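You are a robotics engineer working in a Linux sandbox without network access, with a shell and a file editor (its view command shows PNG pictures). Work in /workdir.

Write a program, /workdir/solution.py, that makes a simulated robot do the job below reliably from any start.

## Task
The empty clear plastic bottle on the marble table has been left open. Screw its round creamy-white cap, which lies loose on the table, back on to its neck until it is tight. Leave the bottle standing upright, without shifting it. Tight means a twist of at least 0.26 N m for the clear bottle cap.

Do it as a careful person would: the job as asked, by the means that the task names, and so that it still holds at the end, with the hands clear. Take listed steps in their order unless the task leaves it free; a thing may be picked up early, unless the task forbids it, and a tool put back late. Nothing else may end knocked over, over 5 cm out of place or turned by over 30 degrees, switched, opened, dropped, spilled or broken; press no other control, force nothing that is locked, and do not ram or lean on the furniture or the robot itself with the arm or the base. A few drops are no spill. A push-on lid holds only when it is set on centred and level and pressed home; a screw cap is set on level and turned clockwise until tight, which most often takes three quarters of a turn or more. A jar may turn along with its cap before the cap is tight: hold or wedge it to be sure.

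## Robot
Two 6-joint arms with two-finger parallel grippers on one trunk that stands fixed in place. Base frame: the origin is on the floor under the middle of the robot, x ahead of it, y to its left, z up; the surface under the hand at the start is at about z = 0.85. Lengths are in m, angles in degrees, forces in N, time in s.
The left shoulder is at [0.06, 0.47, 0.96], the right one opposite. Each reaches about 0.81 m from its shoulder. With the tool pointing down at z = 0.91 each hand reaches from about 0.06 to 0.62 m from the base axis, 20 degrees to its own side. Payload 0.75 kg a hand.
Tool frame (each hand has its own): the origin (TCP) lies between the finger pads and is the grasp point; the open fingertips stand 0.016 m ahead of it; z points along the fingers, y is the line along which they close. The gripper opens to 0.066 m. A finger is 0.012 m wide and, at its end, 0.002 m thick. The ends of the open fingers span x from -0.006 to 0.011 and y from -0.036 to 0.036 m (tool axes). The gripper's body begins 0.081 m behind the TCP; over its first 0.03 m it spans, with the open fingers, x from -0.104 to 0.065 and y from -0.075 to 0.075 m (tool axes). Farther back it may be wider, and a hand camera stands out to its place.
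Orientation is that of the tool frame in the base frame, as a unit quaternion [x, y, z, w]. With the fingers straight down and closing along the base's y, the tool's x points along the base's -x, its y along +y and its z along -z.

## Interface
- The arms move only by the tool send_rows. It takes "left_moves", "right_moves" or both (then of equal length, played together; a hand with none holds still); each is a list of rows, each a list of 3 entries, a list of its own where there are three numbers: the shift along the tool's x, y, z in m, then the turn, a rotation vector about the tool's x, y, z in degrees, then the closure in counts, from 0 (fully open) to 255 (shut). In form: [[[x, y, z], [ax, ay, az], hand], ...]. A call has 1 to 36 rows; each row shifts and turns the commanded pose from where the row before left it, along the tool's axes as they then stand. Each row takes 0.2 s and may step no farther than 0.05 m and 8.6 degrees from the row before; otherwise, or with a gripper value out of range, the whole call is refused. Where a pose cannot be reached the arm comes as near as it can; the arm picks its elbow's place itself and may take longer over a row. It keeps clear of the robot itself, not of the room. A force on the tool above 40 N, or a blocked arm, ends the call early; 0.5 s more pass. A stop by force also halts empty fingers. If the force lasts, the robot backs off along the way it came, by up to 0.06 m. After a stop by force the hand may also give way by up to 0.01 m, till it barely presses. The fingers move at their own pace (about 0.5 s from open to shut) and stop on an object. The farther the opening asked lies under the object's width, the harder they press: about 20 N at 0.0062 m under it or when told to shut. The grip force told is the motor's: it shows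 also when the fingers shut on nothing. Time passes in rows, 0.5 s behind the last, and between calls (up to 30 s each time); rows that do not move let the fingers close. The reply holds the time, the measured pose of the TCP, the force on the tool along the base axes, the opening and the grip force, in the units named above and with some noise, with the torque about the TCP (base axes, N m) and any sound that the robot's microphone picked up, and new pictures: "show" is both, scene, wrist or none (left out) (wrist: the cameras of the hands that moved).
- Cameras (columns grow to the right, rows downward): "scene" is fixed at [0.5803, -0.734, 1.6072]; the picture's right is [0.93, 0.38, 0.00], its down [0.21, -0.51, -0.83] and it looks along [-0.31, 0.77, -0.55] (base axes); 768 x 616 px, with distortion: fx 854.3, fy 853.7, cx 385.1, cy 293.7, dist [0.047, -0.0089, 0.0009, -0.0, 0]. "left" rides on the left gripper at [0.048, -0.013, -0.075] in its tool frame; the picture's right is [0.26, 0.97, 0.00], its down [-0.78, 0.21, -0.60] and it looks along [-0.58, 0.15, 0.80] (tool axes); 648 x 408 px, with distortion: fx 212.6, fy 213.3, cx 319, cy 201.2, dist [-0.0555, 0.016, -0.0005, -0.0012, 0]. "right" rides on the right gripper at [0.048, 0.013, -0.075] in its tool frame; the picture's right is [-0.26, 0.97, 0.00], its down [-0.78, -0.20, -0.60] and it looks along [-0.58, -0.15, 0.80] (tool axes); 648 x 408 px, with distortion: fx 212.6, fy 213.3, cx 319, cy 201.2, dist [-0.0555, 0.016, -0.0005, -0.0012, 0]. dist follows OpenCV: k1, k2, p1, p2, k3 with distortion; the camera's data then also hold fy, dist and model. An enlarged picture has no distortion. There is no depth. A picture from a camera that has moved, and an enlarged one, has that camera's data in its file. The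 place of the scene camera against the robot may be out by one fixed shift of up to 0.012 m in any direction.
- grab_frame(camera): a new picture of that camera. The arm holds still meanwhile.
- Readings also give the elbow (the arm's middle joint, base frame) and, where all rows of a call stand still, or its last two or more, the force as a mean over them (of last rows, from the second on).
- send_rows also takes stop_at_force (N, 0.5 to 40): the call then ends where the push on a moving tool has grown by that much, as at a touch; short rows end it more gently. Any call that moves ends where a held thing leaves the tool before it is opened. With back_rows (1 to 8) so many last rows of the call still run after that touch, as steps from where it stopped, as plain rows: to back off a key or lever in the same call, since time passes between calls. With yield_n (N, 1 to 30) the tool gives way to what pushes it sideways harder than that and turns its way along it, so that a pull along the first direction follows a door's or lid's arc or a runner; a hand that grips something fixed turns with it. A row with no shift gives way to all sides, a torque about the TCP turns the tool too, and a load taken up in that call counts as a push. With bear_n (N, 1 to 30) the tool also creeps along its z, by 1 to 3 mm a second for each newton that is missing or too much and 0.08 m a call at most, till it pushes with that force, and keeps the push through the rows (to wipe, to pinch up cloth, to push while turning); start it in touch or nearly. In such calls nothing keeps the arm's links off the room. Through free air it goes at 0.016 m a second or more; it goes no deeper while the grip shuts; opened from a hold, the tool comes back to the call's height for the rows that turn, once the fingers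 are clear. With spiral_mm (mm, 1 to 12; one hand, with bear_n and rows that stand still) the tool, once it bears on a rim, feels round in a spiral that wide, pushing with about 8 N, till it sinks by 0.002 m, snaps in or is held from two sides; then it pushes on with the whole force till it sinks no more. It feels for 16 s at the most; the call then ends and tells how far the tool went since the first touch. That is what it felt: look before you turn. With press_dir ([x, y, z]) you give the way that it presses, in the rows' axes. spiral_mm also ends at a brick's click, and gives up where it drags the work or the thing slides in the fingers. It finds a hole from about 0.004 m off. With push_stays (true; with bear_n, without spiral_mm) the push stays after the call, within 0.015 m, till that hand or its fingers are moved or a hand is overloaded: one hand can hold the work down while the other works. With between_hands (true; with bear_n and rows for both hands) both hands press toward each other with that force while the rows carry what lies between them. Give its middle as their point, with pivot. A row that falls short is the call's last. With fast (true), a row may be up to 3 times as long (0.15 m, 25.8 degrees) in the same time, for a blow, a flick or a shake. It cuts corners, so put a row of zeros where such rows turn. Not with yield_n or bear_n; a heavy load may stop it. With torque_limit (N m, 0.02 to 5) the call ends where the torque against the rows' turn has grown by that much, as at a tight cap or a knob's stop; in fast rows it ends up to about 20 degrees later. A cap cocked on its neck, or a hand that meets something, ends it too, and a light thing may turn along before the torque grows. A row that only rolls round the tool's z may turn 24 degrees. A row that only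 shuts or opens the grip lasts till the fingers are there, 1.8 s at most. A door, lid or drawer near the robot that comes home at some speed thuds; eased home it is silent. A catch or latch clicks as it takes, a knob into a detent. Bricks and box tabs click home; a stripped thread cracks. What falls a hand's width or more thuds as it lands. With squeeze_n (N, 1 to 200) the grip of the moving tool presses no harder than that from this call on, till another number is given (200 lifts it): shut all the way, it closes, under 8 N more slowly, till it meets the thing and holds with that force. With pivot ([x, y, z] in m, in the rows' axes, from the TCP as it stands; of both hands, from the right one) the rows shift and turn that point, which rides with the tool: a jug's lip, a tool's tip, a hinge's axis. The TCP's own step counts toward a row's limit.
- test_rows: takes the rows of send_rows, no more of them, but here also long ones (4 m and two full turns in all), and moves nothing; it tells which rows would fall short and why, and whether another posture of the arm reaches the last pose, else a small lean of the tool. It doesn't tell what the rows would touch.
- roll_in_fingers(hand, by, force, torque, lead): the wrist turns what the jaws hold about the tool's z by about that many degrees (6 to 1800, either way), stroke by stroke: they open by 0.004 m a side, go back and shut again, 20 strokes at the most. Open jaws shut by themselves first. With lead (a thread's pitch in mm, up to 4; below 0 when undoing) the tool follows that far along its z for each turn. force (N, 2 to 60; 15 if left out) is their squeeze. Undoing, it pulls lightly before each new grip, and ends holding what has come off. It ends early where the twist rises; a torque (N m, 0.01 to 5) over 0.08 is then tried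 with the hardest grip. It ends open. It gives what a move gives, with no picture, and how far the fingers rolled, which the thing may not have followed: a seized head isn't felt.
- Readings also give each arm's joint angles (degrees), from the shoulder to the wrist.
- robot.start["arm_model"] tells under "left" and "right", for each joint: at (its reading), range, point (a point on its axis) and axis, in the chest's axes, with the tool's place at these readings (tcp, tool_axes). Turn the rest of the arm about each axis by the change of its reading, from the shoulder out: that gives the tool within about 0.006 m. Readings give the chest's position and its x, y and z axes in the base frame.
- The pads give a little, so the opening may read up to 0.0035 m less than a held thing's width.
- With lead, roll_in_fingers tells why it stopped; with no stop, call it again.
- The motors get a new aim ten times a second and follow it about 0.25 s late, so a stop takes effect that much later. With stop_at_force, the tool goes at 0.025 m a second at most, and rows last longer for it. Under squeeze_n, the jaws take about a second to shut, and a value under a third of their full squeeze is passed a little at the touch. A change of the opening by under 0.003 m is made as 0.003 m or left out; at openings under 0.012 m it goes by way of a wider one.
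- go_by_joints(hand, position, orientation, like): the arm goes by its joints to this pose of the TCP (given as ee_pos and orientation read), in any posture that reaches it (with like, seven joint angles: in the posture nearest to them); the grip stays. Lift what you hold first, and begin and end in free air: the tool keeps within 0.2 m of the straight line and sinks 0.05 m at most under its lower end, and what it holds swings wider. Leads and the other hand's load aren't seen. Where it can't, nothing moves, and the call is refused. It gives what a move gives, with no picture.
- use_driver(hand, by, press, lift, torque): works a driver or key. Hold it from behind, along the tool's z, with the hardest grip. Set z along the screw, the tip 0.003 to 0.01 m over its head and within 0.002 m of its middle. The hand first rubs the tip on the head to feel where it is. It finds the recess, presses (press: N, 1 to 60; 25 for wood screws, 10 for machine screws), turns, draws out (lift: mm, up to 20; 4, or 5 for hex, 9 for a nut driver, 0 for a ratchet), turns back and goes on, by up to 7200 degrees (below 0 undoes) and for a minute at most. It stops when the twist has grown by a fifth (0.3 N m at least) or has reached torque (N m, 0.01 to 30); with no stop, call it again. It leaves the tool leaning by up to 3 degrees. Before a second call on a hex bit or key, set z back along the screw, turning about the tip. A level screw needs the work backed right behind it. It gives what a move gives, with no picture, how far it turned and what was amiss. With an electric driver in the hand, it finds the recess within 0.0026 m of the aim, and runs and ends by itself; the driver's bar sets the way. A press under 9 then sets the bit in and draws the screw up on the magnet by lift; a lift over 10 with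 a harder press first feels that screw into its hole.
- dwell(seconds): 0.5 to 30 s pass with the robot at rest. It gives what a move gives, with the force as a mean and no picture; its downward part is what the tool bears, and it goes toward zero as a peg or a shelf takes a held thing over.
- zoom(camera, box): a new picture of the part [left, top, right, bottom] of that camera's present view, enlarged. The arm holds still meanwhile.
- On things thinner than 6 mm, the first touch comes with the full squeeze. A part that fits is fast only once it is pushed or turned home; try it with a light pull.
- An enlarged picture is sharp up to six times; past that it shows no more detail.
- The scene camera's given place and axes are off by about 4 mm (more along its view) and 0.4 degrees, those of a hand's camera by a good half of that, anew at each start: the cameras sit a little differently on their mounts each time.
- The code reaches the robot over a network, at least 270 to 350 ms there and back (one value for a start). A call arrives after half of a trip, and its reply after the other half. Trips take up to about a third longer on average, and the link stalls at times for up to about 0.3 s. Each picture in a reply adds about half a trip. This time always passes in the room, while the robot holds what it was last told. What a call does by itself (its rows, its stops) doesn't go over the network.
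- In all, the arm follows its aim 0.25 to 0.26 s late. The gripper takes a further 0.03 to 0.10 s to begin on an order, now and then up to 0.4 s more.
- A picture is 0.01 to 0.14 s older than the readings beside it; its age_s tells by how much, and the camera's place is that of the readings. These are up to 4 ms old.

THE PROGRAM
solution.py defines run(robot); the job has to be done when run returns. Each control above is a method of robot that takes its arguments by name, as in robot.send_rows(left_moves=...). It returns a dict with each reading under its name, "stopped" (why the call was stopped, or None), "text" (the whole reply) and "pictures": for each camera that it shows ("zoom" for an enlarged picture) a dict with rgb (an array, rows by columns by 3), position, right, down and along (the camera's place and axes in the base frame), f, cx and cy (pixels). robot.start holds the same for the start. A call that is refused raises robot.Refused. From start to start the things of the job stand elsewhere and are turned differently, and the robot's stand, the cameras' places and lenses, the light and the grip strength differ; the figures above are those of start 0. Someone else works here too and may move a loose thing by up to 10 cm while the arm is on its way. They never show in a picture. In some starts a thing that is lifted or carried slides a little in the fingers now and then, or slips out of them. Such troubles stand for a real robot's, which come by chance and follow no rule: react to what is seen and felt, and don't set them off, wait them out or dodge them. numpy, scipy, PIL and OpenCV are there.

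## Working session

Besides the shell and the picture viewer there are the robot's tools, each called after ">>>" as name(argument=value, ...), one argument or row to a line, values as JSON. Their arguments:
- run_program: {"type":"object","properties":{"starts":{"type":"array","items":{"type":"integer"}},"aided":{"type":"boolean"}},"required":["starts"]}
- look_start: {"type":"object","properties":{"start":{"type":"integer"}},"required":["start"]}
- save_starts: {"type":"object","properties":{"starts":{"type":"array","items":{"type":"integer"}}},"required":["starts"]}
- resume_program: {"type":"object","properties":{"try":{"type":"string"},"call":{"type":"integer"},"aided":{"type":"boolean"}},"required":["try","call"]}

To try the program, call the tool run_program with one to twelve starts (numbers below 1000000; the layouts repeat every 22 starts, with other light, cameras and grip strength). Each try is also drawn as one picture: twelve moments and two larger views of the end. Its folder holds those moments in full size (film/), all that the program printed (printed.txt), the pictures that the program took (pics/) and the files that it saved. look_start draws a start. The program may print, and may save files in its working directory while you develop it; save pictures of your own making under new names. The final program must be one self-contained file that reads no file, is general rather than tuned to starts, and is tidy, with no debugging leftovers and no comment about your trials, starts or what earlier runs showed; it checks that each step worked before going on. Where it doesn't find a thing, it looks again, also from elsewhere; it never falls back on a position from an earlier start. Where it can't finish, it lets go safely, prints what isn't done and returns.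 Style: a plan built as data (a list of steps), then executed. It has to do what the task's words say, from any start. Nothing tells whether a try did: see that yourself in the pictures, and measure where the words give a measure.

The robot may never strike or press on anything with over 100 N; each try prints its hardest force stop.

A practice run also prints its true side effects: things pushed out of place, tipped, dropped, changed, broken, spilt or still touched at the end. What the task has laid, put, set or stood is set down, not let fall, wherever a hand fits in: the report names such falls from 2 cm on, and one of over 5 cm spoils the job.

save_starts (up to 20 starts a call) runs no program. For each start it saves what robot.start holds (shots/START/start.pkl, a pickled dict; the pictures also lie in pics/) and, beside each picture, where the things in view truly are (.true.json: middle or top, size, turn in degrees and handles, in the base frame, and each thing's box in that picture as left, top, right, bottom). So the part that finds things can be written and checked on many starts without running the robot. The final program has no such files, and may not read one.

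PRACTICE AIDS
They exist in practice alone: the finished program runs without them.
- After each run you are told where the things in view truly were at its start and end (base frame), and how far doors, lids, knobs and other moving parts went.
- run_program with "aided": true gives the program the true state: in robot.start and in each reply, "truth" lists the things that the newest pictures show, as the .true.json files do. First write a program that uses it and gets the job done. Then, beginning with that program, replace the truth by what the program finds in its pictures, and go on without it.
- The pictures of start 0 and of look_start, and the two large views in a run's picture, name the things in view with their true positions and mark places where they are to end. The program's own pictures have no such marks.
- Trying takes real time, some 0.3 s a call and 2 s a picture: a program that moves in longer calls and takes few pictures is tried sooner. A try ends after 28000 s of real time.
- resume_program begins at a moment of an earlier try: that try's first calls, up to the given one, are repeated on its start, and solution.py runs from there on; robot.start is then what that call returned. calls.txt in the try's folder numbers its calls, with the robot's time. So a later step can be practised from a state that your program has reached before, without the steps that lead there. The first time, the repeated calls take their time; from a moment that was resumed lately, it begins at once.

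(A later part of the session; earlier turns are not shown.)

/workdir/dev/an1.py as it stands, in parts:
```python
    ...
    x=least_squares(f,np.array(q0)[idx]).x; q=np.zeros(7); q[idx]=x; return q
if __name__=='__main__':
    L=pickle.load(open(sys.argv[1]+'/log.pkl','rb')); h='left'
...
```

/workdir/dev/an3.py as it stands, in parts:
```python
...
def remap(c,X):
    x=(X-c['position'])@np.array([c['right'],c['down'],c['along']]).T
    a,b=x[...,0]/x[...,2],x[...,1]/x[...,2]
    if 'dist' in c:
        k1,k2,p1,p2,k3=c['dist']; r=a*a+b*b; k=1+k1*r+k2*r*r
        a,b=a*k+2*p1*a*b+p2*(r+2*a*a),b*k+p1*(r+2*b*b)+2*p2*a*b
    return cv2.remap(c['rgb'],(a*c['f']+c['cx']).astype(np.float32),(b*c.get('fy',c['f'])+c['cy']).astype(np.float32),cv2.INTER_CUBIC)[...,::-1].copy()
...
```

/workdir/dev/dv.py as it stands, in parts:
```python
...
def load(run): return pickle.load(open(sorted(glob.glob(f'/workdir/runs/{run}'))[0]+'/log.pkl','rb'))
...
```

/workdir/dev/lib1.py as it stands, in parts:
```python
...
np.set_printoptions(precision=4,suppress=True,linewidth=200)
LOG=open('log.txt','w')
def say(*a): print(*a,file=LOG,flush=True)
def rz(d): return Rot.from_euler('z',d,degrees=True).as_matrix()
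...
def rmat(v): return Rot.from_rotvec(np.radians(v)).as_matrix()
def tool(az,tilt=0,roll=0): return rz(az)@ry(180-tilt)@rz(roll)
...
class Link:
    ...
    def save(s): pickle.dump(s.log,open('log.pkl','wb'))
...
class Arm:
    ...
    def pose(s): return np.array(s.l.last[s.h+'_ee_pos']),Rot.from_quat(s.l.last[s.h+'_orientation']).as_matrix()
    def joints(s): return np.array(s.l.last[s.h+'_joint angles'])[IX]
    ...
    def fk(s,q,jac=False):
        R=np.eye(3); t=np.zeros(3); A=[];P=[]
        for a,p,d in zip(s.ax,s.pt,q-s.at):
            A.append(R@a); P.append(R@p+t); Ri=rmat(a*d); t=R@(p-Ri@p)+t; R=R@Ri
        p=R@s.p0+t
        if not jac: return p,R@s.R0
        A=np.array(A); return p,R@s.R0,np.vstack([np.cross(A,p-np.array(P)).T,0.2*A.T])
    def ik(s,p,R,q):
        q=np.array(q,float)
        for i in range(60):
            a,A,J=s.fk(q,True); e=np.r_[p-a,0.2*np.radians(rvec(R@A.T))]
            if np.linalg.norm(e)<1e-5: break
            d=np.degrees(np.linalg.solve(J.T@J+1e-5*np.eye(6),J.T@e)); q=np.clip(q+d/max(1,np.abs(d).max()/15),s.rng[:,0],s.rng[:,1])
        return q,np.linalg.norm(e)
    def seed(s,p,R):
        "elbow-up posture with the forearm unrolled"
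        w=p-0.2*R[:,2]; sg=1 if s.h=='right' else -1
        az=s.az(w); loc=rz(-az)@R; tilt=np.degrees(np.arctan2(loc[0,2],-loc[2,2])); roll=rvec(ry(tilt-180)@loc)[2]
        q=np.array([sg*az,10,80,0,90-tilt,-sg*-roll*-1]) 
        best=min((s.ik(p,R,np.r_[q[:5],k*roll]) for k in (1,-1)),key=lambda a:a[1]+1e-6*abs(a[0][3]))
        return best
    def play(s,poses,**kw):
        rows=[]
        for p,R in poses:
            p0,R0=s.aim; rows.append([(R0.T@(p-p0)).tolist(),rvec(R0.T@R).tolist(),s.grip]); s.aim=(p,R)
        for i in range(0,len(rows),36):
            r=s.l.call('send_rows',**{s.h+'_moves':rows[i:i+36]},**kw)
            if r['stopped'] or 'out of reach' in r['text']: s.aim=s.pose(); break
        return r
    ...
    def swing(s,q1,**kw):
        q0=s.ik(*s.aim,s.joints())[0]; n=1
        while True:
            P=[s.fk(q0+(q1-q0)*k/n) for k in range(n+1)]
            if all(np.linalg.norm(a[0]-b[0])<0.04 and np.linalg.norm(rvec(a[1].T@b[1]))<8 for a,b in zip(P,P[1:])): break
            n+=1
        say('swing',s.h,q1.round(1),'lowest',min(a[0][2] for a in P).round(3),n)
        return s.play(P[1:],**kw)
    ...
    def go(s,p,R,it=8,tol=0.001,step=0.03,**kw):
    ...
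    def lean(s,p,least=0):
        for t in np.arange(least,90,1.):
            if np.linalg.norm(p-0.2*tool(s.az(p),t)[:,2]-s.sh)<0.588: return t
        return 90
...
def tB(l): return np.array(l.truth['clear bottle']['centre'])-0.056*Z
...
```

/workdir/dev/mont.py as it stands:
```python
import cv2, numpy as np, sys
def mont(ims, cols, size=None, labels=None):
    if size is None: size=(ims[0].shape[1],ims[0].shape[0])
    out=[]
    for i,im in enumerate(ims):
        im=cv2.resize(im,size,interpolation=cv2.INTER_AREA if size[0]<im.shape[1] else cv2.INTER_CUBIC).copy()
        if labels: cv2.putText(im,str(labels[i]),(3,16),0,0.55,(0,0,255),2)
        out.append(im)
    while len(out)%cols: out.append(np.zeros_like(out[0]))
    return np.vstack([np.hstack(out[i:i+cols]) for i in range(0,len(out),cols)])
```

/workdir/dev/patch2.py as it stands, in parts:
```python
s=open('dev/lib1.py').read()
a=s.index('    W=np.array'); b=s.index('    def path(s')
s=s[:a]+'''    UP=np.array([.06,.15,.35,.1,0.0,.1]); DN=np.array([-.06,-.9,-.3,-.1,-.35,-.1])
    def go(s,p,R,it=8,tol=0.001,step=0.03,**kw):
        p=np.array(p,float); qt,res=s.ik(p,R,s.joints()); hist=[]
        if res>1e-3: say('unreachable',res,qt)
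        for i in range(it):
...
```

```bash
cd /workdir; cat > dev/an12.py <<'E'
from dv import *
import types
src=open('dev/lib1.py').read().replace("LOG=open('log.txt','w')","LOG=None"); exec(src); from dv import *
def trace(run,h):
    L=load(run); l=types.SimpleNamespace(r=types.SimpleNamespace(start=L[0]['reply']),last=L[0]['state']); a=Arm(l,h); aim=a.pose(); out=[]; q=a.joints()
    for i,e in enumerate(L):
        if e['name']!='send_rows': continue
        l.last=e['state']; rows=e['kw'].get(h+'_moves') or []
        for sft,turn,g in rows: aim=(aim[0]+aim[1]@np.array(sft),aim[1]@rmat(turn))
        if e['reply']['stopped']: aim=a.pose()
        q1=a.ik(*a.pose(),a.joints())[0]; qa=a.ik(*aim,q1)[0]
        out.append((i,e['state']['time_s'],len(rows),q1,q1-q,qa-q1,q1-a.joints())); q=q1
    return out
if __name__=='__main__':
    np.set_printoptions(precision=2,suppress=True,linewidth=200,formatter={'float':lambda x:f'{x:6.2f}'})
    for run,h in (('010_start3','left'),('010_start4','right'),('010_start4','left')):
        print(run,h)
        for i,t,n,q,dq,lag,d in trace(run,h)[:42]: 
            if n or np.abs(dq).max()>0.1: print(i,t,n,'q',q[[1,2,4]].round(0),'dq',dq[:5],'lag',lag[:5])
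E
python dev/an12.py
```

```text
010_start3 left
5 4.7 9 q [ 10.00  86.00  56.00] dq [ -1.66  -8.74  22.47  -0.10 -43.10] lag [ -0.22  -1.18   0.13   0.10  -0.34]
6 6.1 0 q [ 10.00  86.00  56.00] dq [ -0.09  -0.05   0.05  -0.00  -0.12] lag [ -0.13  -1.12   0.08   0.10  -0.22]
14 16.3 0 q [ 10.00  86.00  56.00] dq [ -0.06   0.00  -0.04   0.15  -0.01] lag [ -0.02  -0.88  -0.05  -0.02  -0.18]
17 21.4 0 q [  9.00  86.00  55.00] dq [  0.02  -0.11   0.08  -0.08  -0.07] lag [ -0.05  -0.78  -0.13   0.06  -0.11]
20 25.7 0 q [  9.00  86.00  56.00] dq [ -0.02  -0.09  -0.03   0.01   0.12] lag [ -0.03  -0.69  -0.10   0.05  -0.23]
23 33.0 0 q [  9.00  86.00  55.00] dq [  0.01  -0.15   0.10  -0.05  -0.21] lag [ -0.04  -0.53  -0.20   0.10  -0.02]
28 39.1 8 q [ 20.00 117.00 -45.00] dq [ -0.05  10.55  30.57   0.29 -100.06] lag [  0.02   1.01   0.37  -0.21  -1.19]
29 40.8 4 q [ 36.00 103.00 -47.00] dq [ -0.01  16.02 -13.91   0.17  -2.33] lag [  0.03   0.67  -0.63  -0.48  -0.12]
30 42.0 2 q [ 36.00 102.00 -47.00] dq [ -0.05   0.53  -0.33  -0.71  -0.07] lag [  0.08   0.66  -0.64  -0.15   0.30]
33 44.6 3 q [ 41.00  92.00 -41.00] dq [  0.11   4.52 -10.79   0.58   6.31] lag [  0.03   0.86  -0.63  -0.15  -0.13]
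34 45.8 2 q [ 41.00  91.00 -41.00] dq [ -0.10   0.66  -0.48  -0.44   0.10] lag [  0.12   0.91  -0.48   0.03  -0.58]
35 47.1 2 q [ 42.00  91.00 -41.00] dq [ -0.00   0.26   0.25  -0.01  -0.74] lag [  0.19   0.66   0.25   0.29  -0.07]
36 48.3 2 q [ 42.00  91.00 -40.00] dq [  0.11  -0.08   0.01   0.62   1.13] lag [  0.14  -1.02  -0.41  -0.14  -0.62]
37 49.6 2 q [ 42.00  91.00 -41.00] dq [ -0.00   0.05  -0.07  -0.00  -0.84] lag [ -0.11  -1.19  -0.45  -0.57  -0.40]
38 50.8 2 q [ 42.00  91.00 -41.00] dq [  0.01  -0.08  -0.03  -0.87   0.13] lag [ -0.16  -1.28  -0.42  -0.13   0.09]
39 52.1 2 q [ 42.00  91.00 -41.00] dq [ -0.08   0.02  -0.09   0.59  -0.06] lag [ -0.14  -1.40  -0.33  -0.05   0.15]
44 56.2 5 q [ 46.00  81.00 -35.00] dq [ -0.08   4.73 -10.74  -0.63   6.05] lag [ -0.06   0.52  -0.39   0.37  -0.20]
45 57.5 2 q [ 47.00  80.00 -35.00] dq [ -0.03   0.19  -0.11   0.13   0.09] lag [  0.20   0.70  -0.37   0.72  -0.64]
46 58.7 2 q [ 47.00  80.00 -35.00] dq [  0.16   0.38  -0.10   1.30  -0.26] lag [  0.18   0.50  -0.27  -0.24  -0.67]
47 60.2 3 q [ 47.00  80.00 -35.00] dq [  0.04  -0.02   0.14  -1.58  -0.11] lag [  0.14  -1.08   0.33   0.39  -0.55]
48 61.5 2 q [ 47.00  80.00 -35.00] dq [ -0.03   0.03  -0.02   0.58  -0.09] lag [ -0.09  -1.29   0.36   0.44  -0.47]
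49 62.7 2 q [ 47.00  80.00 -35.00] dq [ -0.04  -0.01   0.01  -0.20  -0.04] lag [ -0.04  -1.48   0.34   0.64   0.21]
50 64.0 2 q [ 47.00  80.00 -34.00] dq [ -0.02  -0.10   0.03   0.60   0.93] lag [ -0.03  -1.58   0.31   0.29  -0.50]
51 65.2 2 q [ 47.00  81.00 -35.00] dq [  0.01  -0.01   0.03   0.03  -0.56] lag [ -0.03  -1.67   0.28  -0.48  -0.66]
54 68.2 1 q [ 47.00  80.00 -35.00] dq [  0.03  -0.12  -0.05   0.06   0.11] lag [ -0.06  -1.55   0.33  -0.54  -0.77]
010_start4 right
5 4.9 9 q [ -6.00 104.00  53.00] dq [ -1.31 -38.04  67.46  -0.11 -59.26] lag [ -0.17  -0.51   0.11   0.00  -0.50]
6 6.6 0 q [ -6.00 105.00  52.00] dq [ -0.06  -0.26   0.42  -0.01  -0.51] lag [ -0.11  -0.26  -0.31   0.01   0.01]
7 9.5 0 q [ -6.00 105.00  52.00] dq [ -0.04  -0.08   0.12   0.03  -0.05] lag [ -0.06  -0.18  -0.43  -0.02   0.06]
13 15.3 0 q [ -6.00 105.00  52.00] dq [  0.02  -0.08   0.12  -0.08  -0.13] lag [ -0.10  -0.07  -0.61   0.08   0.22]
18 21.7 0 q [ -6.00 105.00  52.00] dq [ -0.04   0.03  -0.11   0.07   0.17] lag [ -0.05  -0.03  -0.51   0.00  -0.00]
24 31.5 0 q [ -7.00 105.00  52.00] dq [ -0.08  -0.12   0.10   0.10  -0.13] lag [  0.01   0.19  -0.66  -0.02   0.19]
27 38.8 0 q [ -7.00 105.00  52.00] dq [  0.04  -0.14   0.03  -0.10   0.02] lag [ -0.03   0.32  -0.69   0.08   0.17]
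34 47.7 8 q [ 10.00 134.00 -53.00] dq [ -0.14  16.42  29.38   0.25 -104.55] lag [  0.12   0.76   0.60  -0.17  -0.80]
35 49.3 4 q [ 27.00 122.00 -57.00] dq [  0.32  16.93 -12.14   0.11  -4.48] lag [ -0.14   0.80  -0.44  -0.38  -0.61]
36 50.6 2 q [ 27.00 122.00 -58.00] dq [  0.02   0.71  -0.13   0.02  -0.80] lag [ -0.36   0.75  -0.45  -0.67  -0.08]
37 51.9 2 q [ 27.00 122.00 -58.00] dq [ -0.07   0.03  -0.06  -0.09   0.17] lag [ -0.51   0.72  -0.40  -0.88   0.36]
38 53.2 2 q [ 27.00 122.00 -57.00] dq [ -0.29  -0.04  -0.04  -0.55   1.03] lag [ -0.36  -0.94  -0.36  -0.53  -0.30]
39 54.5 2 q [ 27.00 122.00 -57.00] dq [  0.17  -0.09  -0.03   0.54  -0.37] lag [  0.04  -0.85   0.46  -0.10  -0.65]
42 57.1 3 q [ 31.00 113.00 -52.00] dq [  0.08   3.50  -8.83   0.12   4.66] lag [ -0.05   0.97  -0.81  -0.41   0.22]
43 58.6 2 q [ 32.00 113.00 -52.00] dq [ -0.03   0.93  -0.64  -0.73   0.23] lag [ -0.14   0.86  -0.68  -0.00   0.21]
44 60.0 2 q [ 32.00 113.00 -52.00] dq [ -0.03  -0.03   0.22   0.42   0.48] lag [ -0.18  -0.98   0.26   0.09  -0.26]
45 61.3 2 q [ 32.00 113.00 -52.00] dq [ -0.05  -0.03   0.02   0.53  -0.18] lag [ -0.18  -1.04  -0.40  -0.44  -0.65]
46 62.5 2 q [ 32.00 113.00 -52.00] dq [  0.02  -0.11  -0.01  -0.43  -0.44] lag [ -0.20  -0.93  -0.50  -0.55  -0.51]
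51 66.6 5 q [ 35.00 104.00 -48.00] dq [ -0.04   3.42  -8.40  -0.19   4.73] lag [ -0.16   0.86  -0.83  -0.36   0.17]
52 67.9 2 q [ 36.00 104.00 -47.00] dq [ -0.02   1.06  -0.84  -0.03   0.14] lag [ -0.14   0.52  -0.52  -0.33   0.19]
53 69.3 3 q [ 36.00 104.00 -47.00] dq [  0.17  -0.03   0.47   0.14   0.47] lag [ -0.07  -1.21   0.19  -0.47  -0.28]
54 70.9 3 q [ 36.00 104.00 -48.00] dq [  0.00  -0.14  -0.01   0.00  -0.57] lag [ -0.19  -1.38  -0.44  -0.47  -0.23]
55 72.2 2 q [ 36.00 104.00 -47.00] dq [ -0.17  -0.24  -0.04  -0.44   0.30] lag [ -0.16  -1.32  -0.54  -0.03  -0.18]
58 75.6 1 q [ 35.00 104.00 -47.00] dq [ -0.12  -0.10  -0.24   0.05   0.16] lag [ -0.04  -1.22  -0.30  -0.08  -0.34]
010_start4 left
5 4.9 0 q [ -0.00  74.00 107.00] dq [ -0.01  -0.19   0.23   0.07  -0.15] lag [ -0.03   0.11  -0.11   0.01   0.16]
6 6.6 4 q [ -2.00  95.00  89.00] dq [  0.18  -1.61  20.98  -0.12 -18.72] lag [ -0.21  -0.65   0.52   0.13  -0.36]
7 9.5 10 q [ 41.00  38.00  88.00] dq [ -4.15  42.65 -56.37   0.08  -0.97] lag [ -0.08  -0.05   0.56   0.05  -0.54]
10 12.6 5 q [ 31.00  50.00 100.00] dq [  7.42  -9.24  11.28  -0.17  11.85] lag [  0.09  -1.35  -0.23   0.22   0.62]
13 15.3 3 q [ 31.00  58.00  92.00] dq [  0.06  -0.60   8.74   0.05  -7.79] lag [  0.03  -1.88   0.61   0.17  -0.40]
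14 16.6 2 q [ 30.00  59.00  92.00] dq [ -0.02  -0.69   0.14   0.00   0.04] lag [  0.05  -2.17   0.73   0.17  -0.44]
15 17.8 2 q [ 29.00  59.00  91.00] dq [ -0.00  -0.72   0.51   0.00  -0.30] lag [  0.05  -1.74   0.34   0.16  -0.13]
16 19.1 2 q [ 29.00  59.00  91.00] dq [  0.01   0.11  -0.22   0.05  -0.04] lag [  0.04   0.47  -0.47   0.11   0.26]
17 20.4 2 q [ 30.00  58.00  92.00] dq [  0.02   0.51  -0.64  -0.00   0.64] lag [  0.02   0.28   0.00   0.11  -0.12]
18 21.7 2 q [ 30.00  58.00  92.00] dq [  0.00  -0.01   0.31  -0.10  -0.51] lag [  0.02  -1.08   0.50   0.21  -0.22]
21 27.0 16 q [ 30.00  59.00  91.00] dq [ -0.13  -0.12   0.56   0.15  -0.14] lag [  0.02  -1.01   0.03   0.07  -0.08]
24 31.5 12 q [ 30.00  58.00  92.00] dq [  0.06   0.01  -1.16  -0.40   0.75] lag [  0.11  -1.02   0.46   0.16  -0.53]
27 38.8 27 q [ 30.00  58.00  92.00] dq [  0.01  -0.03   0.49   0.09  -0.41] lag [  0.10  -0.99   0.61   0.30  -0.41]
28 40.1 2 q [ 30.00  58.00  92.00] dq [  0.02  -0.03   0.05   0.00  -0.02] lag [  0.08  -0.96   0.82   0.51  -0.39]
29 41.4 2 q [ 30.00  59.00  92.00] dq [  0.03  -0.03   0.39   0.41  -0.05] lag [  0.05  -0.93   0.63   0.30  -0.34]
30 42.7 2 q [ 30.00  58.00  92.00] dq [ -0.02  -0.01  -0.42  -0.41  -0.14] lag [  0.08  -0.92  -0.07   0.10  -0.20]
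31 43.9 2 q [ 30.00  59.00  91.00] dq [  0.02  -0.11   0.50  -0.00  -0.14] lag [  0.06  -0.81   0.08   0.31   0.28]
34 47.7 0 q [ 30.00  59.00  92.00] dq [  0.03   0.07  -0.17  -0.05   0.26] lag [  0.03  -0.88   0.25   0.36   0.03]
37 51.9 0 q [ 30.00  59.00  92.00] dq [ -0.01  -0.04   0.11   0.00  -0.07] lag [  0.04  -0.82   0.16   0.36   0.07]
43 58.6 0 q [ 29.00  59.00  91.00] dq [ -0.02  -0.14   0.23   0.05  -0.24] lag [  0.05  -0.66  -0.05   0.31   0.26]
```

```bash
cd /workdir; cat > dev/e7.py <<'E'
def run(robot):
    l=Link(robot)
    try:
        B=tB(l)
        arms=sorted([Arm(l,'left'),Arm(l,'right')],key=lambda a:np.linalg.norm(a.sh[:2]-B[:2])); A,H=arms
        az=H.az(B); u=rz(az)[:,0]; Rh=tool(az,88)
        H.swing(H.seed(B-0.2*u+0.2*Z,tool(az,30))[0])
        H.swing(H.seed(B-0.12*u+0.11*Z,Rh)[0])
        A.go(B+0.17*Z,tool(A.az(B),A.lean(B+0.17*Z)),it=1)
        out=[]
        for a in (H,A):
            q0=a.ik(*a.aim,a.joints())[0]
            for j in range(6):
                amp=[0.5,2.0,1.2,1.2,1.2,1.2][j]
                for d in np.r_[np.linspace(0,1,5)[1:],np.linspace(1,-1,9)[1:],np.linspace(-1,0,5)[1:]]*amp:
                    q=q0.copy(); q[j]+=d; a.play([a.fk(q)])
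                    out.append((a.h,j,d,l.last['time_s'],a.joints()-q0,a.ik(*a.pose(),q0)[0]-q0))
        pickle.dump(out,open('hyst.pkl','wb'))
    finally: l.save()
E
cat dev/lib1.py dev/e7.py > solution.py
```

```text
(no output)
```

>>> run_program(
  starts=[4],
  aided=true,
)

```text
start 4: the program ran to its end; ended at 221 s after 195 calls; force stops 0; side effects: none; picture: runs/012_start4/film.png
truly, at the start (base frame, m): clear bottle middle [0.365, 0.073, 0.906], turned 77.0 degrees; clear bottle cap middle [0.47, 0.06, 0.858], turned -90.0 degrees; scale tare button middle [0.544, 0.115, 0.869], slid to -0.0 (shut 0.0, open 0.002); steel plate middle [0.583, -0.153, 0.864], turned -90.0 degrees; clean paper cup middle [0.55, 0.35, 0.892], turned -80.0 degrees; steel plate middle [0.583, -0.152, 0.86], turned -90.0 degrees; clean paper cup middle [0.54, 0.445, 0.892], turned -125.0 degrees; mint-stained paper cup middle [0.545, -0.316, 0.892], turned -90.0 degrees; scale middle [0.63, 0.17, 0.859], turned -90.0 degrees
truly, at the end (base frame, m): clear bottle middle [0.365, 0.073, 0.906], turned 77.0 degrees; clear bottle cap middle [0.47, 0.06, 0.858], turned -90.0 degrees; scale tare button middle [0.544, 0.115, 0.869], slid to -0.0 (shut 0.0, open 0.002); scale middle [0.63, 0.17, 0.859], turned -90.0 degrees; steel plate middle [0.583, -0.153, 0.864], turned -90.0 degrees; steel plate middle [0.583, -0.152, 0.86], turned -90.0 degrees; clean paper cup middle [0.55, 0.35, 0.892], turned -80.0 degrees; mint-stained paper cup middle [0.545, -0.316, 0.892], turned -90.0 degrees; purple-stained paper cup middle [0.643, -0.283, 0.892], turned -90.0 degrees; clean paper cup middle [0.54, 0.445, 0.892], turned -125.0 degrees
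truly, parts that move: scale tare button slides from 0 (shut) to 2 (open) mm: -0 at the start, -0 to -0 on the way, -0 at the end
```

```bash
cd /workdir; cat > dev/an13.py <<'E'
from dv import *
o=pickle.load(open('runs/012_start4/hyst.pkl','rb'))
np.set_printoptions(linewidth=200,formatter={'float':lambda x:f'{x:5.2f}'})
for k in range(0,len(o),16):
    c=o[k:k+16]; j=c[0][1]; print(c[0][0],j); print('  cmd',np.array([x[2] for x in c])); print('  jnt',np.array([x[4][j] for x in c])); print('  ik ',np.array([x[5][j] for x in c])); print('  oth',np.ptp([x[4] for x in c],axis=0))
E
python dev/an13.py
```

```text
right 0
  cmd [ 0.12  0.25  0.38  0.50  0.38  0.25  0.12  0.00 -0.12 -0.25 -0.38 -0.50 -0.38 -0.25 -0.12  0.00]
  jnt [ 0.08  0.18  0.38  0.48  0.48  0.28  0.18 -0.02 -0.32 -0.52 -0.52 -0.62 -0.62 -0.42 -0.12 -0.02]
  ik  [ 0.11  0.22  0.42  0.49  0.50  0.34  0.13  0.09 -0.19 -0.43 -0.46 -0.44 -0.51 -0.31 -0.01 -0.02]
  oth [ 1.10  0.20  0.30  1.30  0.20  0.80]
right 1
  cmd [ 0.50  1.00  1.50  2.00  1.50  1.00  0.50  0.00 -0.50 -1.00 -1.50 -2.00 -1.50 -1.00 -0.50  0.00]
  jnt [-0.23  0.07  0.77  1.17  1.17  1.17  1.17  0.87  0.57 -0.33 -0.63 -1.23 -1.23 -1.23 -1.23 -0.83]
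  ik  [-0.22  0.05  0.79  1.07  1.25  1.18  1.21  0.82  0.57 -0.31 -0.61 -1.23 -1.28 -1.26 -1.24 -0.87]
  oth [ 0.30  2.40  0.00  0.80  0.50  0.50]
right 2
  cmd [ 0.30  0.60  0.90  1.20  0.90  0.60  0.30  0.00 -0.30 -0.60 -0.90 -1.20 -0.90 -0.60 -0.30  0.00]
  jnt [ 0.04  0.14  0.44  0.74  0.74  0.74  0.74  0.74  0.44  0.14 -0.16 -0.46 -0.56 -0.56 -0.46 -0.26]
  ik  [ 0.04  0.12  0.44  0.72  0.72  0.77  0.75  0.67  0.50  0.17 -0.15 -0.44 -0.55 -0.55 -0.42 -0.26]
  oth [ 0.10  0.20  1.30  0.30  0.60  0.40]
right 3
  cmd [ 0.30  0.60  0.90  1.20  0.90  0.60  0.30  0.00 -0.30 -0.60 -0.90 -1.20 -0.90 -0.60 -0.30  0.00]
  jnt [ 0.30  0.20  0.60  1.10  1.20  0.90  0.50  0.20  0.10 -0.40 -0.40 -1.10 -1.30 -0.90 -0.20 -0.20]
  ik  [ 0.45  0.47  0.67  1.25  1.33  1.10  0.53  0.19  0.24 -0.46 -0.44 -1.23 -1.33 -0.89 -0.16 -0.14]
  oth [ 0.20  0.00  0.30  2.50  0.40  0.20]
right 4
  cmd [ 0.30  0.60  0.90  1.20  0.90  0.60  0.30  0.00 -0.30 -0.60 -0.90 -1.20 -0.90 -0.60 -0.30  0.00]
  jnt [ 0.25  0.35  1.15  1.15  1.15  0.65  0.55  0.55  0.15 -0.25 -0.35 -1.05 -0.75 -0.75 -0.55 -0.35]
  ik  [ 0.21  0.53  1.29  1.20  1.21  0.66  0.45  0.57  0.10 -0.26 -0.26 -1.15 -0.75 -0.94 -0.50 -0.25]
  oth [ 0.20  0.10  0.00  0.80  2.20  0.00]
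right 5
  cmd [ 0.30  0.60  0.90  1.20  0.90  0.60  0.30  0.00 -0.30 -0.60 -0.90 -1.20 -0.90 -0.60 -0.30  0.00]
  jnt [ 0.05  0.75  1.05  1.35  1.35  1.15  1.05  0.65 -0.35 -0.45 -0.75 -0.85 -0.85 -0.85 -0.15 -0.15]
  ik  [ 0.02  0.68  1.03  1.24  1.25  1.03  1.01  0.61 -0.46 -0.40 -1.00 -0.86 -0.86 -0.84 -0.26 -0.26]
  oth [ 0.10  0.00  0.00  0.80  0.60  2.20]
left 0
  cmd [ 0.12  0.25  0.38  0.50  0.38  0.25  0.12  0.00 -0.12 -0.25 -0.38 -0.50 -0.38 -0.25 -0.12  0.00]
  jnt [ 0.08  0.08  0.28  0.28  0.28  0.28  0.18  0.08 -0.02 -0.12 -0.22 -0.42 -0.42 -0.42 -0.42 -0.22]
  ik  [ 0.02  0.12  0.23  0.29  0.30  0.27  0.15  0.08 -0.02 -0.12 -0.25 -0.38 -0.42 -0.42 -0.41 -0.25]
  oth [ 0.70  0.10  0.70  0.00  0.80  0.30]
left 1
  cmd [ 0.50  1.00  1.50  2.00  1.50  1.00  0.50  0.00 -0.50 -1.00 -1.50 -2.00 -1.50 -1.00 -0.50  0.00]
  jnt [ 0.67  1.07  1.57  1.87  2.17  2.17  2.07  2.07  1.67  1.37  1.07  0.27  0.27  0.27  0.27  0.27]
  ik  [ 0.57  0.93  1.50  1.66  2.11  2.13  2.05  2.08  1.52  1.30  1.00  0.28  0.14  0.25  0.28  0.27]
  oth [ 0.10  1.90  0.60  0.20  0.60  0.00]
left 2
  cmd [ 0.30  0.60  0.90  1.20  0.90  0.60  0.30  0.00 -0.30 -0.60 -0.90 -1.20 -0.90 -0.60 -0.30  0.00]
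  jnt [-0.44 -0.44  0.16  0.36  0.36  0.16 -0.04 -0.54 -0.74 -1.34 -1.44 -1.54 -1.64 -1.74 -1.64 -1.14]
  ik  [-0.11 -0.04  0.30  0.48  0.51  0.40  0.15 -0.20 -0.61 -1.10 -1.20 -1.34 -1.46 -1.33 -1.46 -1.08]
  oth [ 0.00  0.20  2.10  0.20  0.50  0.00]
left 3
  cmd [ 0.30  0.60  0.90  1.20  0.90  0.60  0.30  0.00 -0.30 -0.60 -0.90 -1.20 -0.90 -0.60 -0.30  0.00]
  jnt [-0.21  0.29  0.49  0.79  0.79  0.79  0.19  0.19 -0.31 -0.31 -0.71 -1.41 -0.91 -0.91 -0.51 -0.41]
  ik  [-0.20  0.31  0.47  0.72  0.77  0.82  0.15  0.15 -0.31 -0.31 -0.72 -1.29 -0.88 -0.88 -0.52 -0.36]
  oth [ 0.00  0.10  0.60  2.20  0.80  0.10]
left 4
  cmd [ 0.30  0.60  0.90  1.20  0.90  0.60  0.30  0.00 -0.30 -0.60 -0.90 -1.20 -0.90 -0.60 -0.30  0.00]
  jnt [ 0.62  0.72  1.22  1.62  1.62  1.42  1.22  1.12  0.82  0.52 -0.08 -0.68 -0.68 -0.18 -0.08  0.12]
  ik  [ 0.53  0.54  1.13  1.36  1.47  1.34  1.08  1.05  0.64  0.41 -0.09 -0.67 -0.88 -0.33 -0.17  0.04]
  oth [ 0.00  0.10  0.50  0.20  2.30  0.00]
left 5
  cmd [ 0.30  0.60  0.90  1.20  0.90  0.60  0.30  0.00 -0.30 -0.60 -0.90 -1.20 -0.90 -0.60 -0.30  0.00]
  jnt [ 0.06  0.56  0.76  0.76  0.86  0.86  0.56  0.36  0.36  0.16 -0.64 -0.94 -0.94 -0.64 -0.64 -0.34]
  ik  [ 0.08  0.60  0.76  0.76  0.76  0.77  0.46  0.34  0.33  0.11 -0.65 -1.02 -1.02 -0.75 -0.78 -0.34]
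  oth [ 0.00  0.00  0.20  0.10  0.50  1.80]
```

```bash
cd /workdir; cat > dev/vis2.py <<'E'
import numpy as np, cv2
from dataclasses import dataclass
from scipy.spatial.transform import Rotation
UP = np.array([0.0, 0.0, 1.0])
def unit(v): return v / np.linalg.norm(v, axis=-1, keepdims=True)

BOTTLE_PROFILE = [(0, 33), (1.5, 36.3), (5, 37), (58, 37), (62.5, 36), (66, 34), (89, 19)]

def ring(height, radius, count, first=0, last=360, sign=0):
    angle = np.radians(first + (np.arange(count) + 0.5) / count * (last - first))
    c, s, one = np.cos(angle), np.sin(angle), np.ones(count)
    return np.c_[radius * c / 1000, radius * s / 1000, height * one / 1000, -s, c, 0 * one, sign * one]

def hull_edges(corners, eye, count, sign=0, hidden=None):
    rays = corners - eye
    along = unit(rays.mean(0))
    across = unit(np.cross(along, np.eye(3)[np.argmin(np.abs(along))]))
    flat = np.c_[rays @ across, rays @ np.cross(along, across)] / (rays @ along)[:, None]
    a = cv2.convexHull((flat * 1000).astype(np.float32), returnPoints=False)[:, 0]
    b = np.roll(a, -1)
    if hidden is not None:
        keep = ~(hidden[a] & hidden[b]); a, b = a[keep], b[keep]
    arc = np.r_[0, np.cumsum(np.linalg.norm(flat[b] - flat[a], axis=1))]
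    at = (np.arange(count) + 0.5) / count * arc[-1]
    k = np.searchsorted(arc, at) - 1
    step = corners[b[k]] - corners[a[k]]
    share = (at - arc[k]) / (arc[k + 1] - arc[k])
    return np.c_[corners[a[k]] + step * share[:, None], unit(step), np.full(count, sign)]

BODY = np.vstack([ring(h, r, 120)[:, :3] for h, r in BOTTLE_PROFILE])
def bottle_edges(eye):
    return np.vstack([hull_edges(BODY, eye, 64), ring(95.7, 21.2, 40), ring(96, 18.5, 28), ring(3, 24.25, 40), ring(112.3, 18.5, 12, 110, 250)])

def cap_edges(eye):
    wall = min(1.0, 2.0 * (eye[0] - 0.022) / max(eye[2], 1e-3))
    rows = [ring(15.6, 21.2, 48, sign=1)]
    if wall > 0.3:
        rows.append(ring(0, 21.8, int(16 * wall), -65, 65))
        ribs = ring(7, 21.8, int(16 * wall), -50, 50); ribs[:, 3:6] = UP
        rows.append(ribs)
    return np.vstack(rows)

def facing(foot, axis, eye):
    x = eye - foot
    x = unit(x - (x * axis).sum(-1, keepdims=True) * axis)
    return np.stack([x, np.cross(axis, x), np.broadcast_to(axis, x.shape)], -2)

class Picture:
    def __init__(self, data, floor=0.001):
        self.data, self.floor = data, floor
        self.eye = np.array(data['position'], float)
        self.axes = Rotation.from_matrix(np.array([data['right'], data['down'], data['along']])).as_matrix()
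        self.grey = np.log(data['rgb'].astype(np.float32).mean(2) + 25)
        self.fields = {}
    def pixel(self, points):
        d = self.data
        p = ((np.asarray(points) - self.eye) @ self.axes.T).astype(np.float32)
        z = np.maximum(p[..., 2], 1e-3)
        a, b = p[..., 0] / z, p[..., 1] / z
        if 'dist' in d:
            k1, k2, p1, p2, _ = d['dist']
            r = np.minimum(a * a + b * b, 4)
            k = 1 + r * (k1 + k2 * r)
            a, b = a * k + 2 * p1 * a * b + p2 * (r + 2 * a * a), b * k + p1 * (r + 2 * b * b) + 2 * p2 * a * b
        return np.stack([a * d['f'] + d['cx'], b * d.get('fy', d['f']) + d['cy']], -1).astype(np.float32)
    def scale(self, point):
        return self.data['f'] / max((point - self.eye) @ self.axes[2], 0.02)
    def field(self, spread):
        spread = round(spread * 2) / 2
        if spread not in self.fields:
            if spread > 0:
                self.fields[spread] = cv2.GaussianBlur(self.field(0), (0, 0), spread)
            else:
                g = cv2.GaussianBlur(self.grey, (0, 0), 1.0)
                gx, gy = cv2.Sobel(g, cv2.CV_32F, 1, 0), cv2.Sobel(g, cv2.CV_32F, 0, 1)
                m = np.hypot(gx, gy) + 1e-9
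                w = 1 / (m + 2 * np.median(m) + self.floor)
                self.fields[0] = np.dstack([(gx * gx - gy * gy) * w / m, 2 * gx * gy * w / m, gx * w, gy * w]).astype(np.float32)
        return self.fields[spread]
    def support(self, edges, origins, frames, spread):
        pixels = self.pixel(origins[:, None] + edges[:, :3] @ frames)
        seen = cv2.remap(self.field(spread), pixels, None, cv2.INTER_LINEAR)
        mid = len(origins) // 2
        frame = frames if frames.ndim == 2 else frames[mid]
        tx, ty = unit(self.pixel(origins[mid] + (edges[:, :3] + 3e-4 * edges[:, 3:6]) @ frame) - pixels[mid] + 1e-6).T
        sign = edges[:, 6]; plain = sign == 0
        wanted = np.c_[plain * (ty * ty - tx * tx), plain * -2 * tx * ty, sign * ty, -sign * tx].astype(np.float32)
        return seen.reshape(len(origins), -1) @ wanted.ravel() / len(edges)

def climb(score, sd, seed=0, count=200, rounds=9):
    rng = np.random.default_rng(seed)
    mean, root = np.zeros(len(sd)), np.diag(sd)
    for _ in range(rounds):
        x = mean + rng.standard_normal((count, len(sd))) @ root.T
        x[count // 2] = mean
        best = x[np.argsort(-score(x))[:count // 8]]
        mean = best.mean(0)
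        root = np.linalg.cholesky(0.7 * np.cov(best.T) + 0.3 * root @ root.T + 1e-16 * np.eye(len(sd)))
    return mean, float(score(mean[None])[0])

def refine(picture, shape, key, foot, axis, across, depth, tilt, spread, seed=0, count=200):
    frame = facing(foot, axis, picture.eye)
    edges = shape(frame @ (picture.eye - foot))
    centre = foot + key * axis
    ray = unit(centre - picture.eye)
    shifts = np.array([frame[1], np.cross(ray, frame[1]), ray])
    def pose(x):
        a = unit(axis + x[..., 3:] @ frame[:2])
        return centre + x[..., :3] @ shifts - key * a, a
    def score(x):
        feet, axes = pose(x)
        return picture.support(edges, feet, facing(feet, axes, picture.eye), spread)
    best, value = climb(score, [across, across, depth, tilt, tilt], seed, count)
    return *pose(best), value

def candidates(picture, shape, centre, reach, axis, blur, most):
    step, tile = 0.003, 0.09
    cell = np.arange(-tile / 2, tile / 2, step)
    plane = facing(centre, axis, centre + [1, 0, 0])
    patch = np.stack(np.meshgrid(cell, cell, [0]), -1).reshape(-1, 3) @ plane
    n = int(np.ceil(reach / tile - 0.5)); feet, values = [], []
    H, W = picture.grey.shape
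    for i in range(-n, n + 1):
        for j in range(-n, n + 1):
            middle = centre + tile * (i * plane[0] + j * plane[1])
            u = picture.pixel(middle + patch[::29])
            if not ((u > 0) & (u < [W, H])).all(1).any(): continue
            frame = facing(middle, axis, picture.eye)
            feet.append(middle + patch)
            values.append(picture.support(shape(frame @ (picture.eye - middle)), feet[-1], frame, blur * picture.scale(middle)))
    if not feet: return []
    feet, values = np.vstack(feet), np.concatenate(values); found = []
    for _ in range(most):
        k = np.argmax(values); found.append((feet[k], values[k]))
        values[np.linalg.norm(feet - feet[k], axis=1) < 0.015] = -1
    return found
E
cat > dev/an14.py <<'E'
from dv import *
from vis2 import *
import json
def truth(s):
    T={t['name']:np.array(t['centre']) for f in glob.glob(f'shots/{s}/pics/*.true.json') for t in json.load(open(f))['things']}
    return T['clear bottle']-.056*UP,T['clear bottle cap']-.008*UP
for s in range(0,40):
    st=pickle.load(open(f'shots/{s}/start.pkl','rb')); B,C=truth(s); o=f'{s:2d} L{np.round(st["left_ee_pos"],2)} R{np.round(st["right_ee_pos"],2)}'
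    t=time.time()
    for cam in ('scene','left','right'):
        v=Picture(st['pictures'][cam]); o+=' | '+cam[0]
        for shape,T,key in ((bottle_edges,B,.05),(cap_edges,C,.016)):
            c=candidates(v,shape,np.array([.38,0,.85]),.3,UP,0.0015,8); r=[]
            for f,val in c:
                w=cam!='scene'
                f,a,sc=refine(v,shape,key,f,UP,.003,.008 if w else .002,.04 if w else .004,1,count=120); r.append((sc,np.linalg.norm((f-T)[:2])<0.035))
            good=max([x for x,g in r if g],default=0); bad=max([x for x,g in r if not g],default=0)
            o+=f' {good:.2f}/{bad:.2f}'+('!' if bad>good else ' ')
    print(o,round(time.time()-t,1))
E
python dev/an14.py
```

```text
 0 L[0.28 0.22 1.14] R[ 0.29 -0.03  1.07] | s 0.34/0.35! 0.49/0.40  | l 0.36/0.36! 0.00/0.48! | r 0.31/0.32! 0.48/0.43  1.8
 1 L[0.27 0.1  1.09] R[ 0.26 -0.12  1.07] | s 0.48/0.23  0.50/0.39  | l 0.40/0.37  0.00/0.50! | r 0.39/0.31  0.52/0.45  1.6
 2 L[0.28 0.07 1.07] R[ 0.35 -0.23  1.07] | s 0.55/0.29  0.54/0.52  | l 0.40/0.37  0.47/0.48! | r 0.00/0.39! 0.61/0.52  1.6
 3 L[0.28 0.08 1.07] R[ 0.32 -0.27  1.13] | s 0.60/0.41  0.75/0.41  | l 0.00/0.34! 0.35/0.53! | r 0.00/0.29! 0.00/0.33! 1.5
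 4 L[0.28 0.21 1.15] R[ 0.29 -0.04  1.09] | s 0.35/0.25  0.58/0.51  | l 0.38/0.37  0.00/0.46! | r 0.00/0.24! 0.00/0.36! 1.6
 5 L[0.28 0.09 1.07] R[ 0.31 -0.18  1.07] | s 0.32/0.35! 0.36/0.40! | l 0.00/0.39! 0.00/0.47! | r 0.24/0.25! 0.00/0.34! 1.5
 6 L[0.32 0.15 1.07] R[ 0.28 -0.08  1.07] | s 0.48/0.35  0.79/0.32  | l 0.00/0.38! 0.00/0.45! | r 0.00/0.36! 0.52/0.40  1.5
 7 L[0.29 0.04 1.09] R[ 0.34 -0.24  1.07] | s 0.44/0.37  0.56/0.40  | l 0.39/0.35  0.47/0.48! | r 0.30/0.26  0.00/0.34! 1.5
 8 L[0.28 0.09 1.11] R[ 0.27 -0.11  1.1 ] | s 0.47/0.25  0.59/0.40  | l 0.39/0.36  0.50/0.48  | r 0.43/0.35  0.50/0.42  1.8
 9 L[0.27 0.1  1.09] R[ 0.31 -0.17  1.12] | s 0.63/0.41  0.75/0.50  | l 0.38/0.32  0.49/0.47  | r 0.45/0.35  0.00/0.42! 1.6
10 L[0.26 0.12 1.11] R[ 0.28 -0.09  1.07] | s 0.39/0.30  0.54/0.29  | l 0.28/0.38! 0.45/0.44  | r 0.00/0.34! 0.00/0.47! 1.5
11 L[0.29 0.05 1.07] R[ 0.39 -0.27  1.07] | s 0.45/0.26  0.63/0.45  | l 0.37/0.39! 0.38/0.47! | r 0.00/0.26! 0.52/0.30  1.3
12 L[0.3  0.18 1.07] R[ 0.27 -0.1   1.11] | s 0.35/0.23  0.53/0.39  | l 0.23/0.31! 0.00/0.46! | r 0.29/0.27  0.00/0.38! 1.3
13 L[0.31 0.17 1.07] R[ 0.27 -0.11  1.07] | s 0.39/0.35  0.77/0.40  | l 0.31/0.32! 0.00/0.46! | r 0.00/0.27! 0.48/0.44  1.4
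14 L[0.27 0.11 1.07] R[ 0.31 -0.18  1.1 ] | s 0.24/0.28! 0.37/0.41! | l 0.00/0.37! 0.00/0.50! | r 0.44/0.30  0.00/0.44! 1.4
15 L[0.28 0.08 1.07] R[ 0.27 -0.1   1.07] | s 0.24/0.28! 0.44/0.35  | l 0.31/0.29  0.48/0.52! | r 0.29/0.32! 0.00/0.37! 1.6
16 L[0.29 0.04 1.07] R[ 0.35 -0.23  1.07] | s 0.58/0.41  0.84/0.46  | l 0.00/0.41! 0.51/0.47  | r 0.23/0.29! 0.45/0.40  1.4
17 L[0.29 0.02 1.07] R[ 0.33 -0.25  1.07] | s 0.43/0.22  0.51/0.27  | l 0.00/0.30! 0.45/0.50! | r 0.36/0.24  0.00/0.30! 1.3
18 L[0.28 0.06 1.07] R[ 0.3  -0.19  1.09] | s 0.45/0.23  0.53/0.41  | l 0.00/0.39! 0.51/0.50  | r 0.00/0.26! 0.00/0.33! 1.5
19 L[0.27 0.1  1.07] R[ 0.28 -0.09  1.07] | s 0.55/0.43  0.84/0.39  | l 0.00/0.34! 0.50/0.55! | r 0.35/0.36! 0.53/0.41  1.6
20 L[0.31 0.18 1.07] R[ 0.28 -0.06  1.07] | s 0.28/0.28! 0.43/0.34  | l 0.27/0.33! 0.37/0.42! | r 0.31/0.31  0.00/0.39! 1.6
21 L[0.29 0.04 1.07] R[ 0.28 -0.21  1.15] | s 0.34/0.23  0.53/0.32  | l 0.00/0.36! 0.00/0.49! | r 0.40/0.30  0.00/0.43! 1.7
22 L[0.35 0.23 1.07] R[ 0.29 -0.04  1.07] | s 0.38/0.26  0.45/0.33  | l 0.00/0.32! 0.00/0.41! | r 0.38/0.34  0.53/0.46  1.6
23 L[0.28 0.08 1.07] R[ 0.31 -0.17  1.1 ] | s 0.40/0.25  0.56/0.36  | l 0.37/0.33  0.00/0.49! | r 0.00/0.29! 0.00/0.42! 1.8
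24 L[0.27 0.1  1.1 ] R[ 0.3  -0.19  1.09] | s 0.42/0.24  0.00/0.39! | l 0.37/0.32  0.51/0.52! | r 0.46/0.30  0.00/0.47! 1.6
25 L[0.28 0.08 1.07] R[ 0.44 -0.36  1.07] | s 0.44/0.34  0.60/0.32  | l 0.00/0.36! 0.36/0.51! | r 0.00/0.32! 0.56/0.43  1.4
26 L[0.33 0.26 1.07] R[ 0.29 -0.04  1.07] | s 0.31/0.31  0.50/0.41  | l 0.34/0.30  0.00/0.43! | r 0.00/0.45! 0.00/0.47! 1.6
27 L[0.28 0.08 1.09] R[ 0.29 -0.21  1.12] | s 0.32/0.25  0.46/0.35  | l 0.00/0.39! 0.00/0.48! | r 0.33/0.30  0.00/0.38! 1.7
28 L[0.27 0.12 1.12] R[ 0.27 -0.11  1.07] | s 0.54/0.51  0.83/0.35  | l 0.35/0.32  0.43/0.44! | r 0.00/0.35! 0.41/0.38  1.8
29 L[0.29 0.03 1.07] R[ 0.33 -0.26  1.12] | s 0.35/0.23  0.54/0.40  | l 0.41/0.34  0.52/0.50  | r 0.49/0.28  0.00/0.33! 1.7
30 L[0.31 0.16 1.07] R[ 0.27 -0.11  1.07] | s 0.62/0.22  0.00/0.39! | l 0.00/0.37! 0.00/0.46! | r 0.35/0.24  0.46/0.45  1.6
31 L[0.26 0.12 1.07] R[ 0.31 -0.17  1.12] | s 0.52/0.31  0.58/0.36  | l 0.35/0.34  0.51/0.52! | r 0.36/0.29  0.00/0.42! 1.6
32 L[0.27 0.11 1.07] R[ 0.28 -0.09  1.07] | s 0.65/0.48  0.87/0.49  | l 0.24/0.25! 0.45/0.50! | r 0.00/0.36! 0.00/0.43! 1.7
33 L[0.29 0.03 1.07] R[ 0.29 -0.2   1.15] | s 0.37/0.28  0.52/0.35  | l 0.00/0.33! 0.50/0.55! | r 0.47/0.29  0.00/0.40! 1.7
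34 L[0.31 0.16 1.07] R[ 0.28 -0.09  1.07] | s 0.57/0.21  0.53/0.27  | l 0.00/0.31! 0.00/0.48! | r 0.32/0.32! 0.00/0.29! 1.5
35 L[0.27 0.11 1.07] R[ 0.28 -0.08  1.07] | s 0.46/0.32  0.70/0.38  | l 0.00/0.47! 0.37/0.48! | r 0.00/0.33! 0.50/0.47  1.7
36 L[0.28 0.08 1.09] R[ 0.3  -0.19  1.13] | s 0.48/0.35  0.65/0.40  | l 0.00/0.27! 0.00/0.50! | r 0.42/0.31  0.00/0.45! 1.5
37 L[0.27 0.1  1.07] R[ 0.27 -0.11  1.07] | s 0.28/0.28  0.35/0.37! | l 0.00/0.34! 0.52/0.51  | r 0.23/0.30! 0.36/0.42! 1.7
38 L[0.28 0.09 1.07] R[ 0.31 -0.18  1.1 ] | s 0.43/0.40  0.49/0.39  | l 0.00/0.35! 0.47/0.53! | r 0.26/0.33! 0.00/0.40! 1.6
39 L[0.29 0.03 1.07] R[ 0.3  -0.29  1.16] | s 0.41/0.36  0.56/0.42  | l 0.29/0.31! 0.46/0.51! | r 0.33/0.27  0.00/0.36! 1.5
```

```bash
cd /workdir; python - <<'E'
import pickle
L=pickle.load(open('runs/009_start0/log.pkl','rb'))
print(L[8]['kw'].keys()); print(L[8]['reply']['text'][:1500])
st=pickle.load(open('shots/0/start.pkl','rb')); print(st['arm_model']); print({k:v for k,v in st['pictures']['right'].items() if k!='rgb'}); print(L[15]['kw'],{k:v for k,v in L[15]['reply']['pictures']['zoom'].items() if k!='rgb'})
E
```

```text
dict_keys(['left_moves', 'bear_n'])
time_s: 155.0
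left_ee_pos: [0.2622, 0.0989, 0.9742]
left_orientation: [0.514, 0.858, 0.002, -0.004]
left_contact_force: [4.4, -7.8, 5.3]
left_wrist_torque: [0.03, 0.0, -0.02]
left_width: 0.0429
left_grip_force: 19.6
left_joint angles: [61.4, 14.2, 0.0, 87.8, 0.1, 78.6, -0.5]
left_elbow: [0.123, 0.3552, 1.236]
right_ee_pos: [0.2685, 0.0889, 0.942]
right_orientation: [-0.405, 0.587, 0.401, 0.575]
right_contact_force: [-0.2, -3.6, 5.3]
right_wrist_torque: [-0.14, 0.2, 0.1]
right_width: 0.0372
right_grip_force: 17.4
right_joint angles: [69.6, 32.5, 0.0, 109.3, 0.0, -50.8, 0.3]
right_elbow: [0.1339, -0.2719, 1.1811]
left joints allow a turn about the tool's z of: [170.0, -170.0]
chest position: [-0.0001, -0.0004, 0.96]
chest axes: [[1.0, 0.0, 0.0001], [0.0, 1.0, 0.0001], [-0.0001, -0.0001, 1.0]]
{'left': {'at': [48.98, -2.16, 0.0, 77.41, -0.03, 105.35, 48.84], 'range': [[-175.0, 175.0], [-104.0, 70.0], [0.0, 0.0], [2.0, 178.0], [-175.0, 175.0], [-105.0, 126.0], [-175.0, 175.0]], 'point': [[0.06, 0.47, -0.048], [0.06, 0.47, 0.0], [0.06, 0.47, 0.0], [0.0916, 0.4336, 0.302], [0.2186, 0.2877, 0.353], [0.282, 0.2148, 0.3784], [0.2814, 0.2156, 0.2737]], 'axis': [[0.0, 0.0, -1.0], [0.7545, 0.6564, 0.0], [0.0, 0.0, 0.0], [0.7545, 0.6564, 0.0], [-0.6347, 0.7296, -0.2547], [0.7544, 0.6564, 0.0004], [0.0065, -0.0082, 0.9999]], 'slides': [False, False, False, False, False, False, False], 'tcp': [0.2808, 0.2164, 0.1787], 'tool_axes': [[-1.0, 0.0014, 0.0058], [0.0014, 1.0, 0.0082], [-0.0057, 0.0082, -1.0]]}, 'right': {'at': [62.68, 33.33, 0.0, 39.53, 0.09, 108.0, 62.61], 'range': [[-175.0, 175.0], [-104.0, 70.0], [0.0, 0.0], [2.0, 178.0], [-175.0, 175.0], [-105.0, 126.0], [-175.0, 175.0]], 'point': [[0.06, -0.47, -0.0481], [0.06, -0.47, 0.0], [0.06, -0.47, 0.0], [0.1585, -0.2793, 0.2179], [0.2462, -0.1095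, 0.2768], [0.2901, -0.0246, 0.3063], [0.2892, -0.026, 0.2016]], 'axis': [[0.0, 0.0, 1.0], [-0.8885, 0.4589, 0.0], [0.0, 0.0, 0.0], [-0.8885, 0.4589, 0.0], [0.4386, 0.849, 0.2946], [-0.8887, 0.4585, 0.0015], [-0.0083, -0.0128, -0.9999]], 'slides': [False, False, False, False, False, False, False], 'tcp': [0.2885, -0.0272, 0.1066], 'tool_axes': [[-1.0, -0.0009, 0.0075], [-0.001, 0.9999, -0.0128], [-0.0075, -0.0128, -0.9999]]}}
{'position': array([ 0.2417, -0.0137,  1.1418]), 'right': array([ 0.2549,  0.9669, -0.0143]), 'down': array([ 0.7803, -0.1969,  0.5936]), 'along': array([ 0.5712, -0.1624, -0.8046]), 'f': 212.6, 'cx': 319.0, 'cy': 201.2, 'fy': 213.3, 'dist': array([-0.0555,  0.016 , -0.0005, -0.0012,  0.    ]), 'model': 'radial', 'age_s': 0.022}
{'camera': 'right', 'box': [134, 64, 548, 325]} {'position': array([0.2298, 0.0228, 0.8955]), 'right': array([-0.9014,  0.3403,  0.2677]), 'down': array([-0.0026, -0.6224,  0.7827]), 'along': array([0.4329, 0.7049, 0.5619]), 'f': 317.0, 'cx': 287.3, 'cy': 215.2, 'age_s': 0.019}
```

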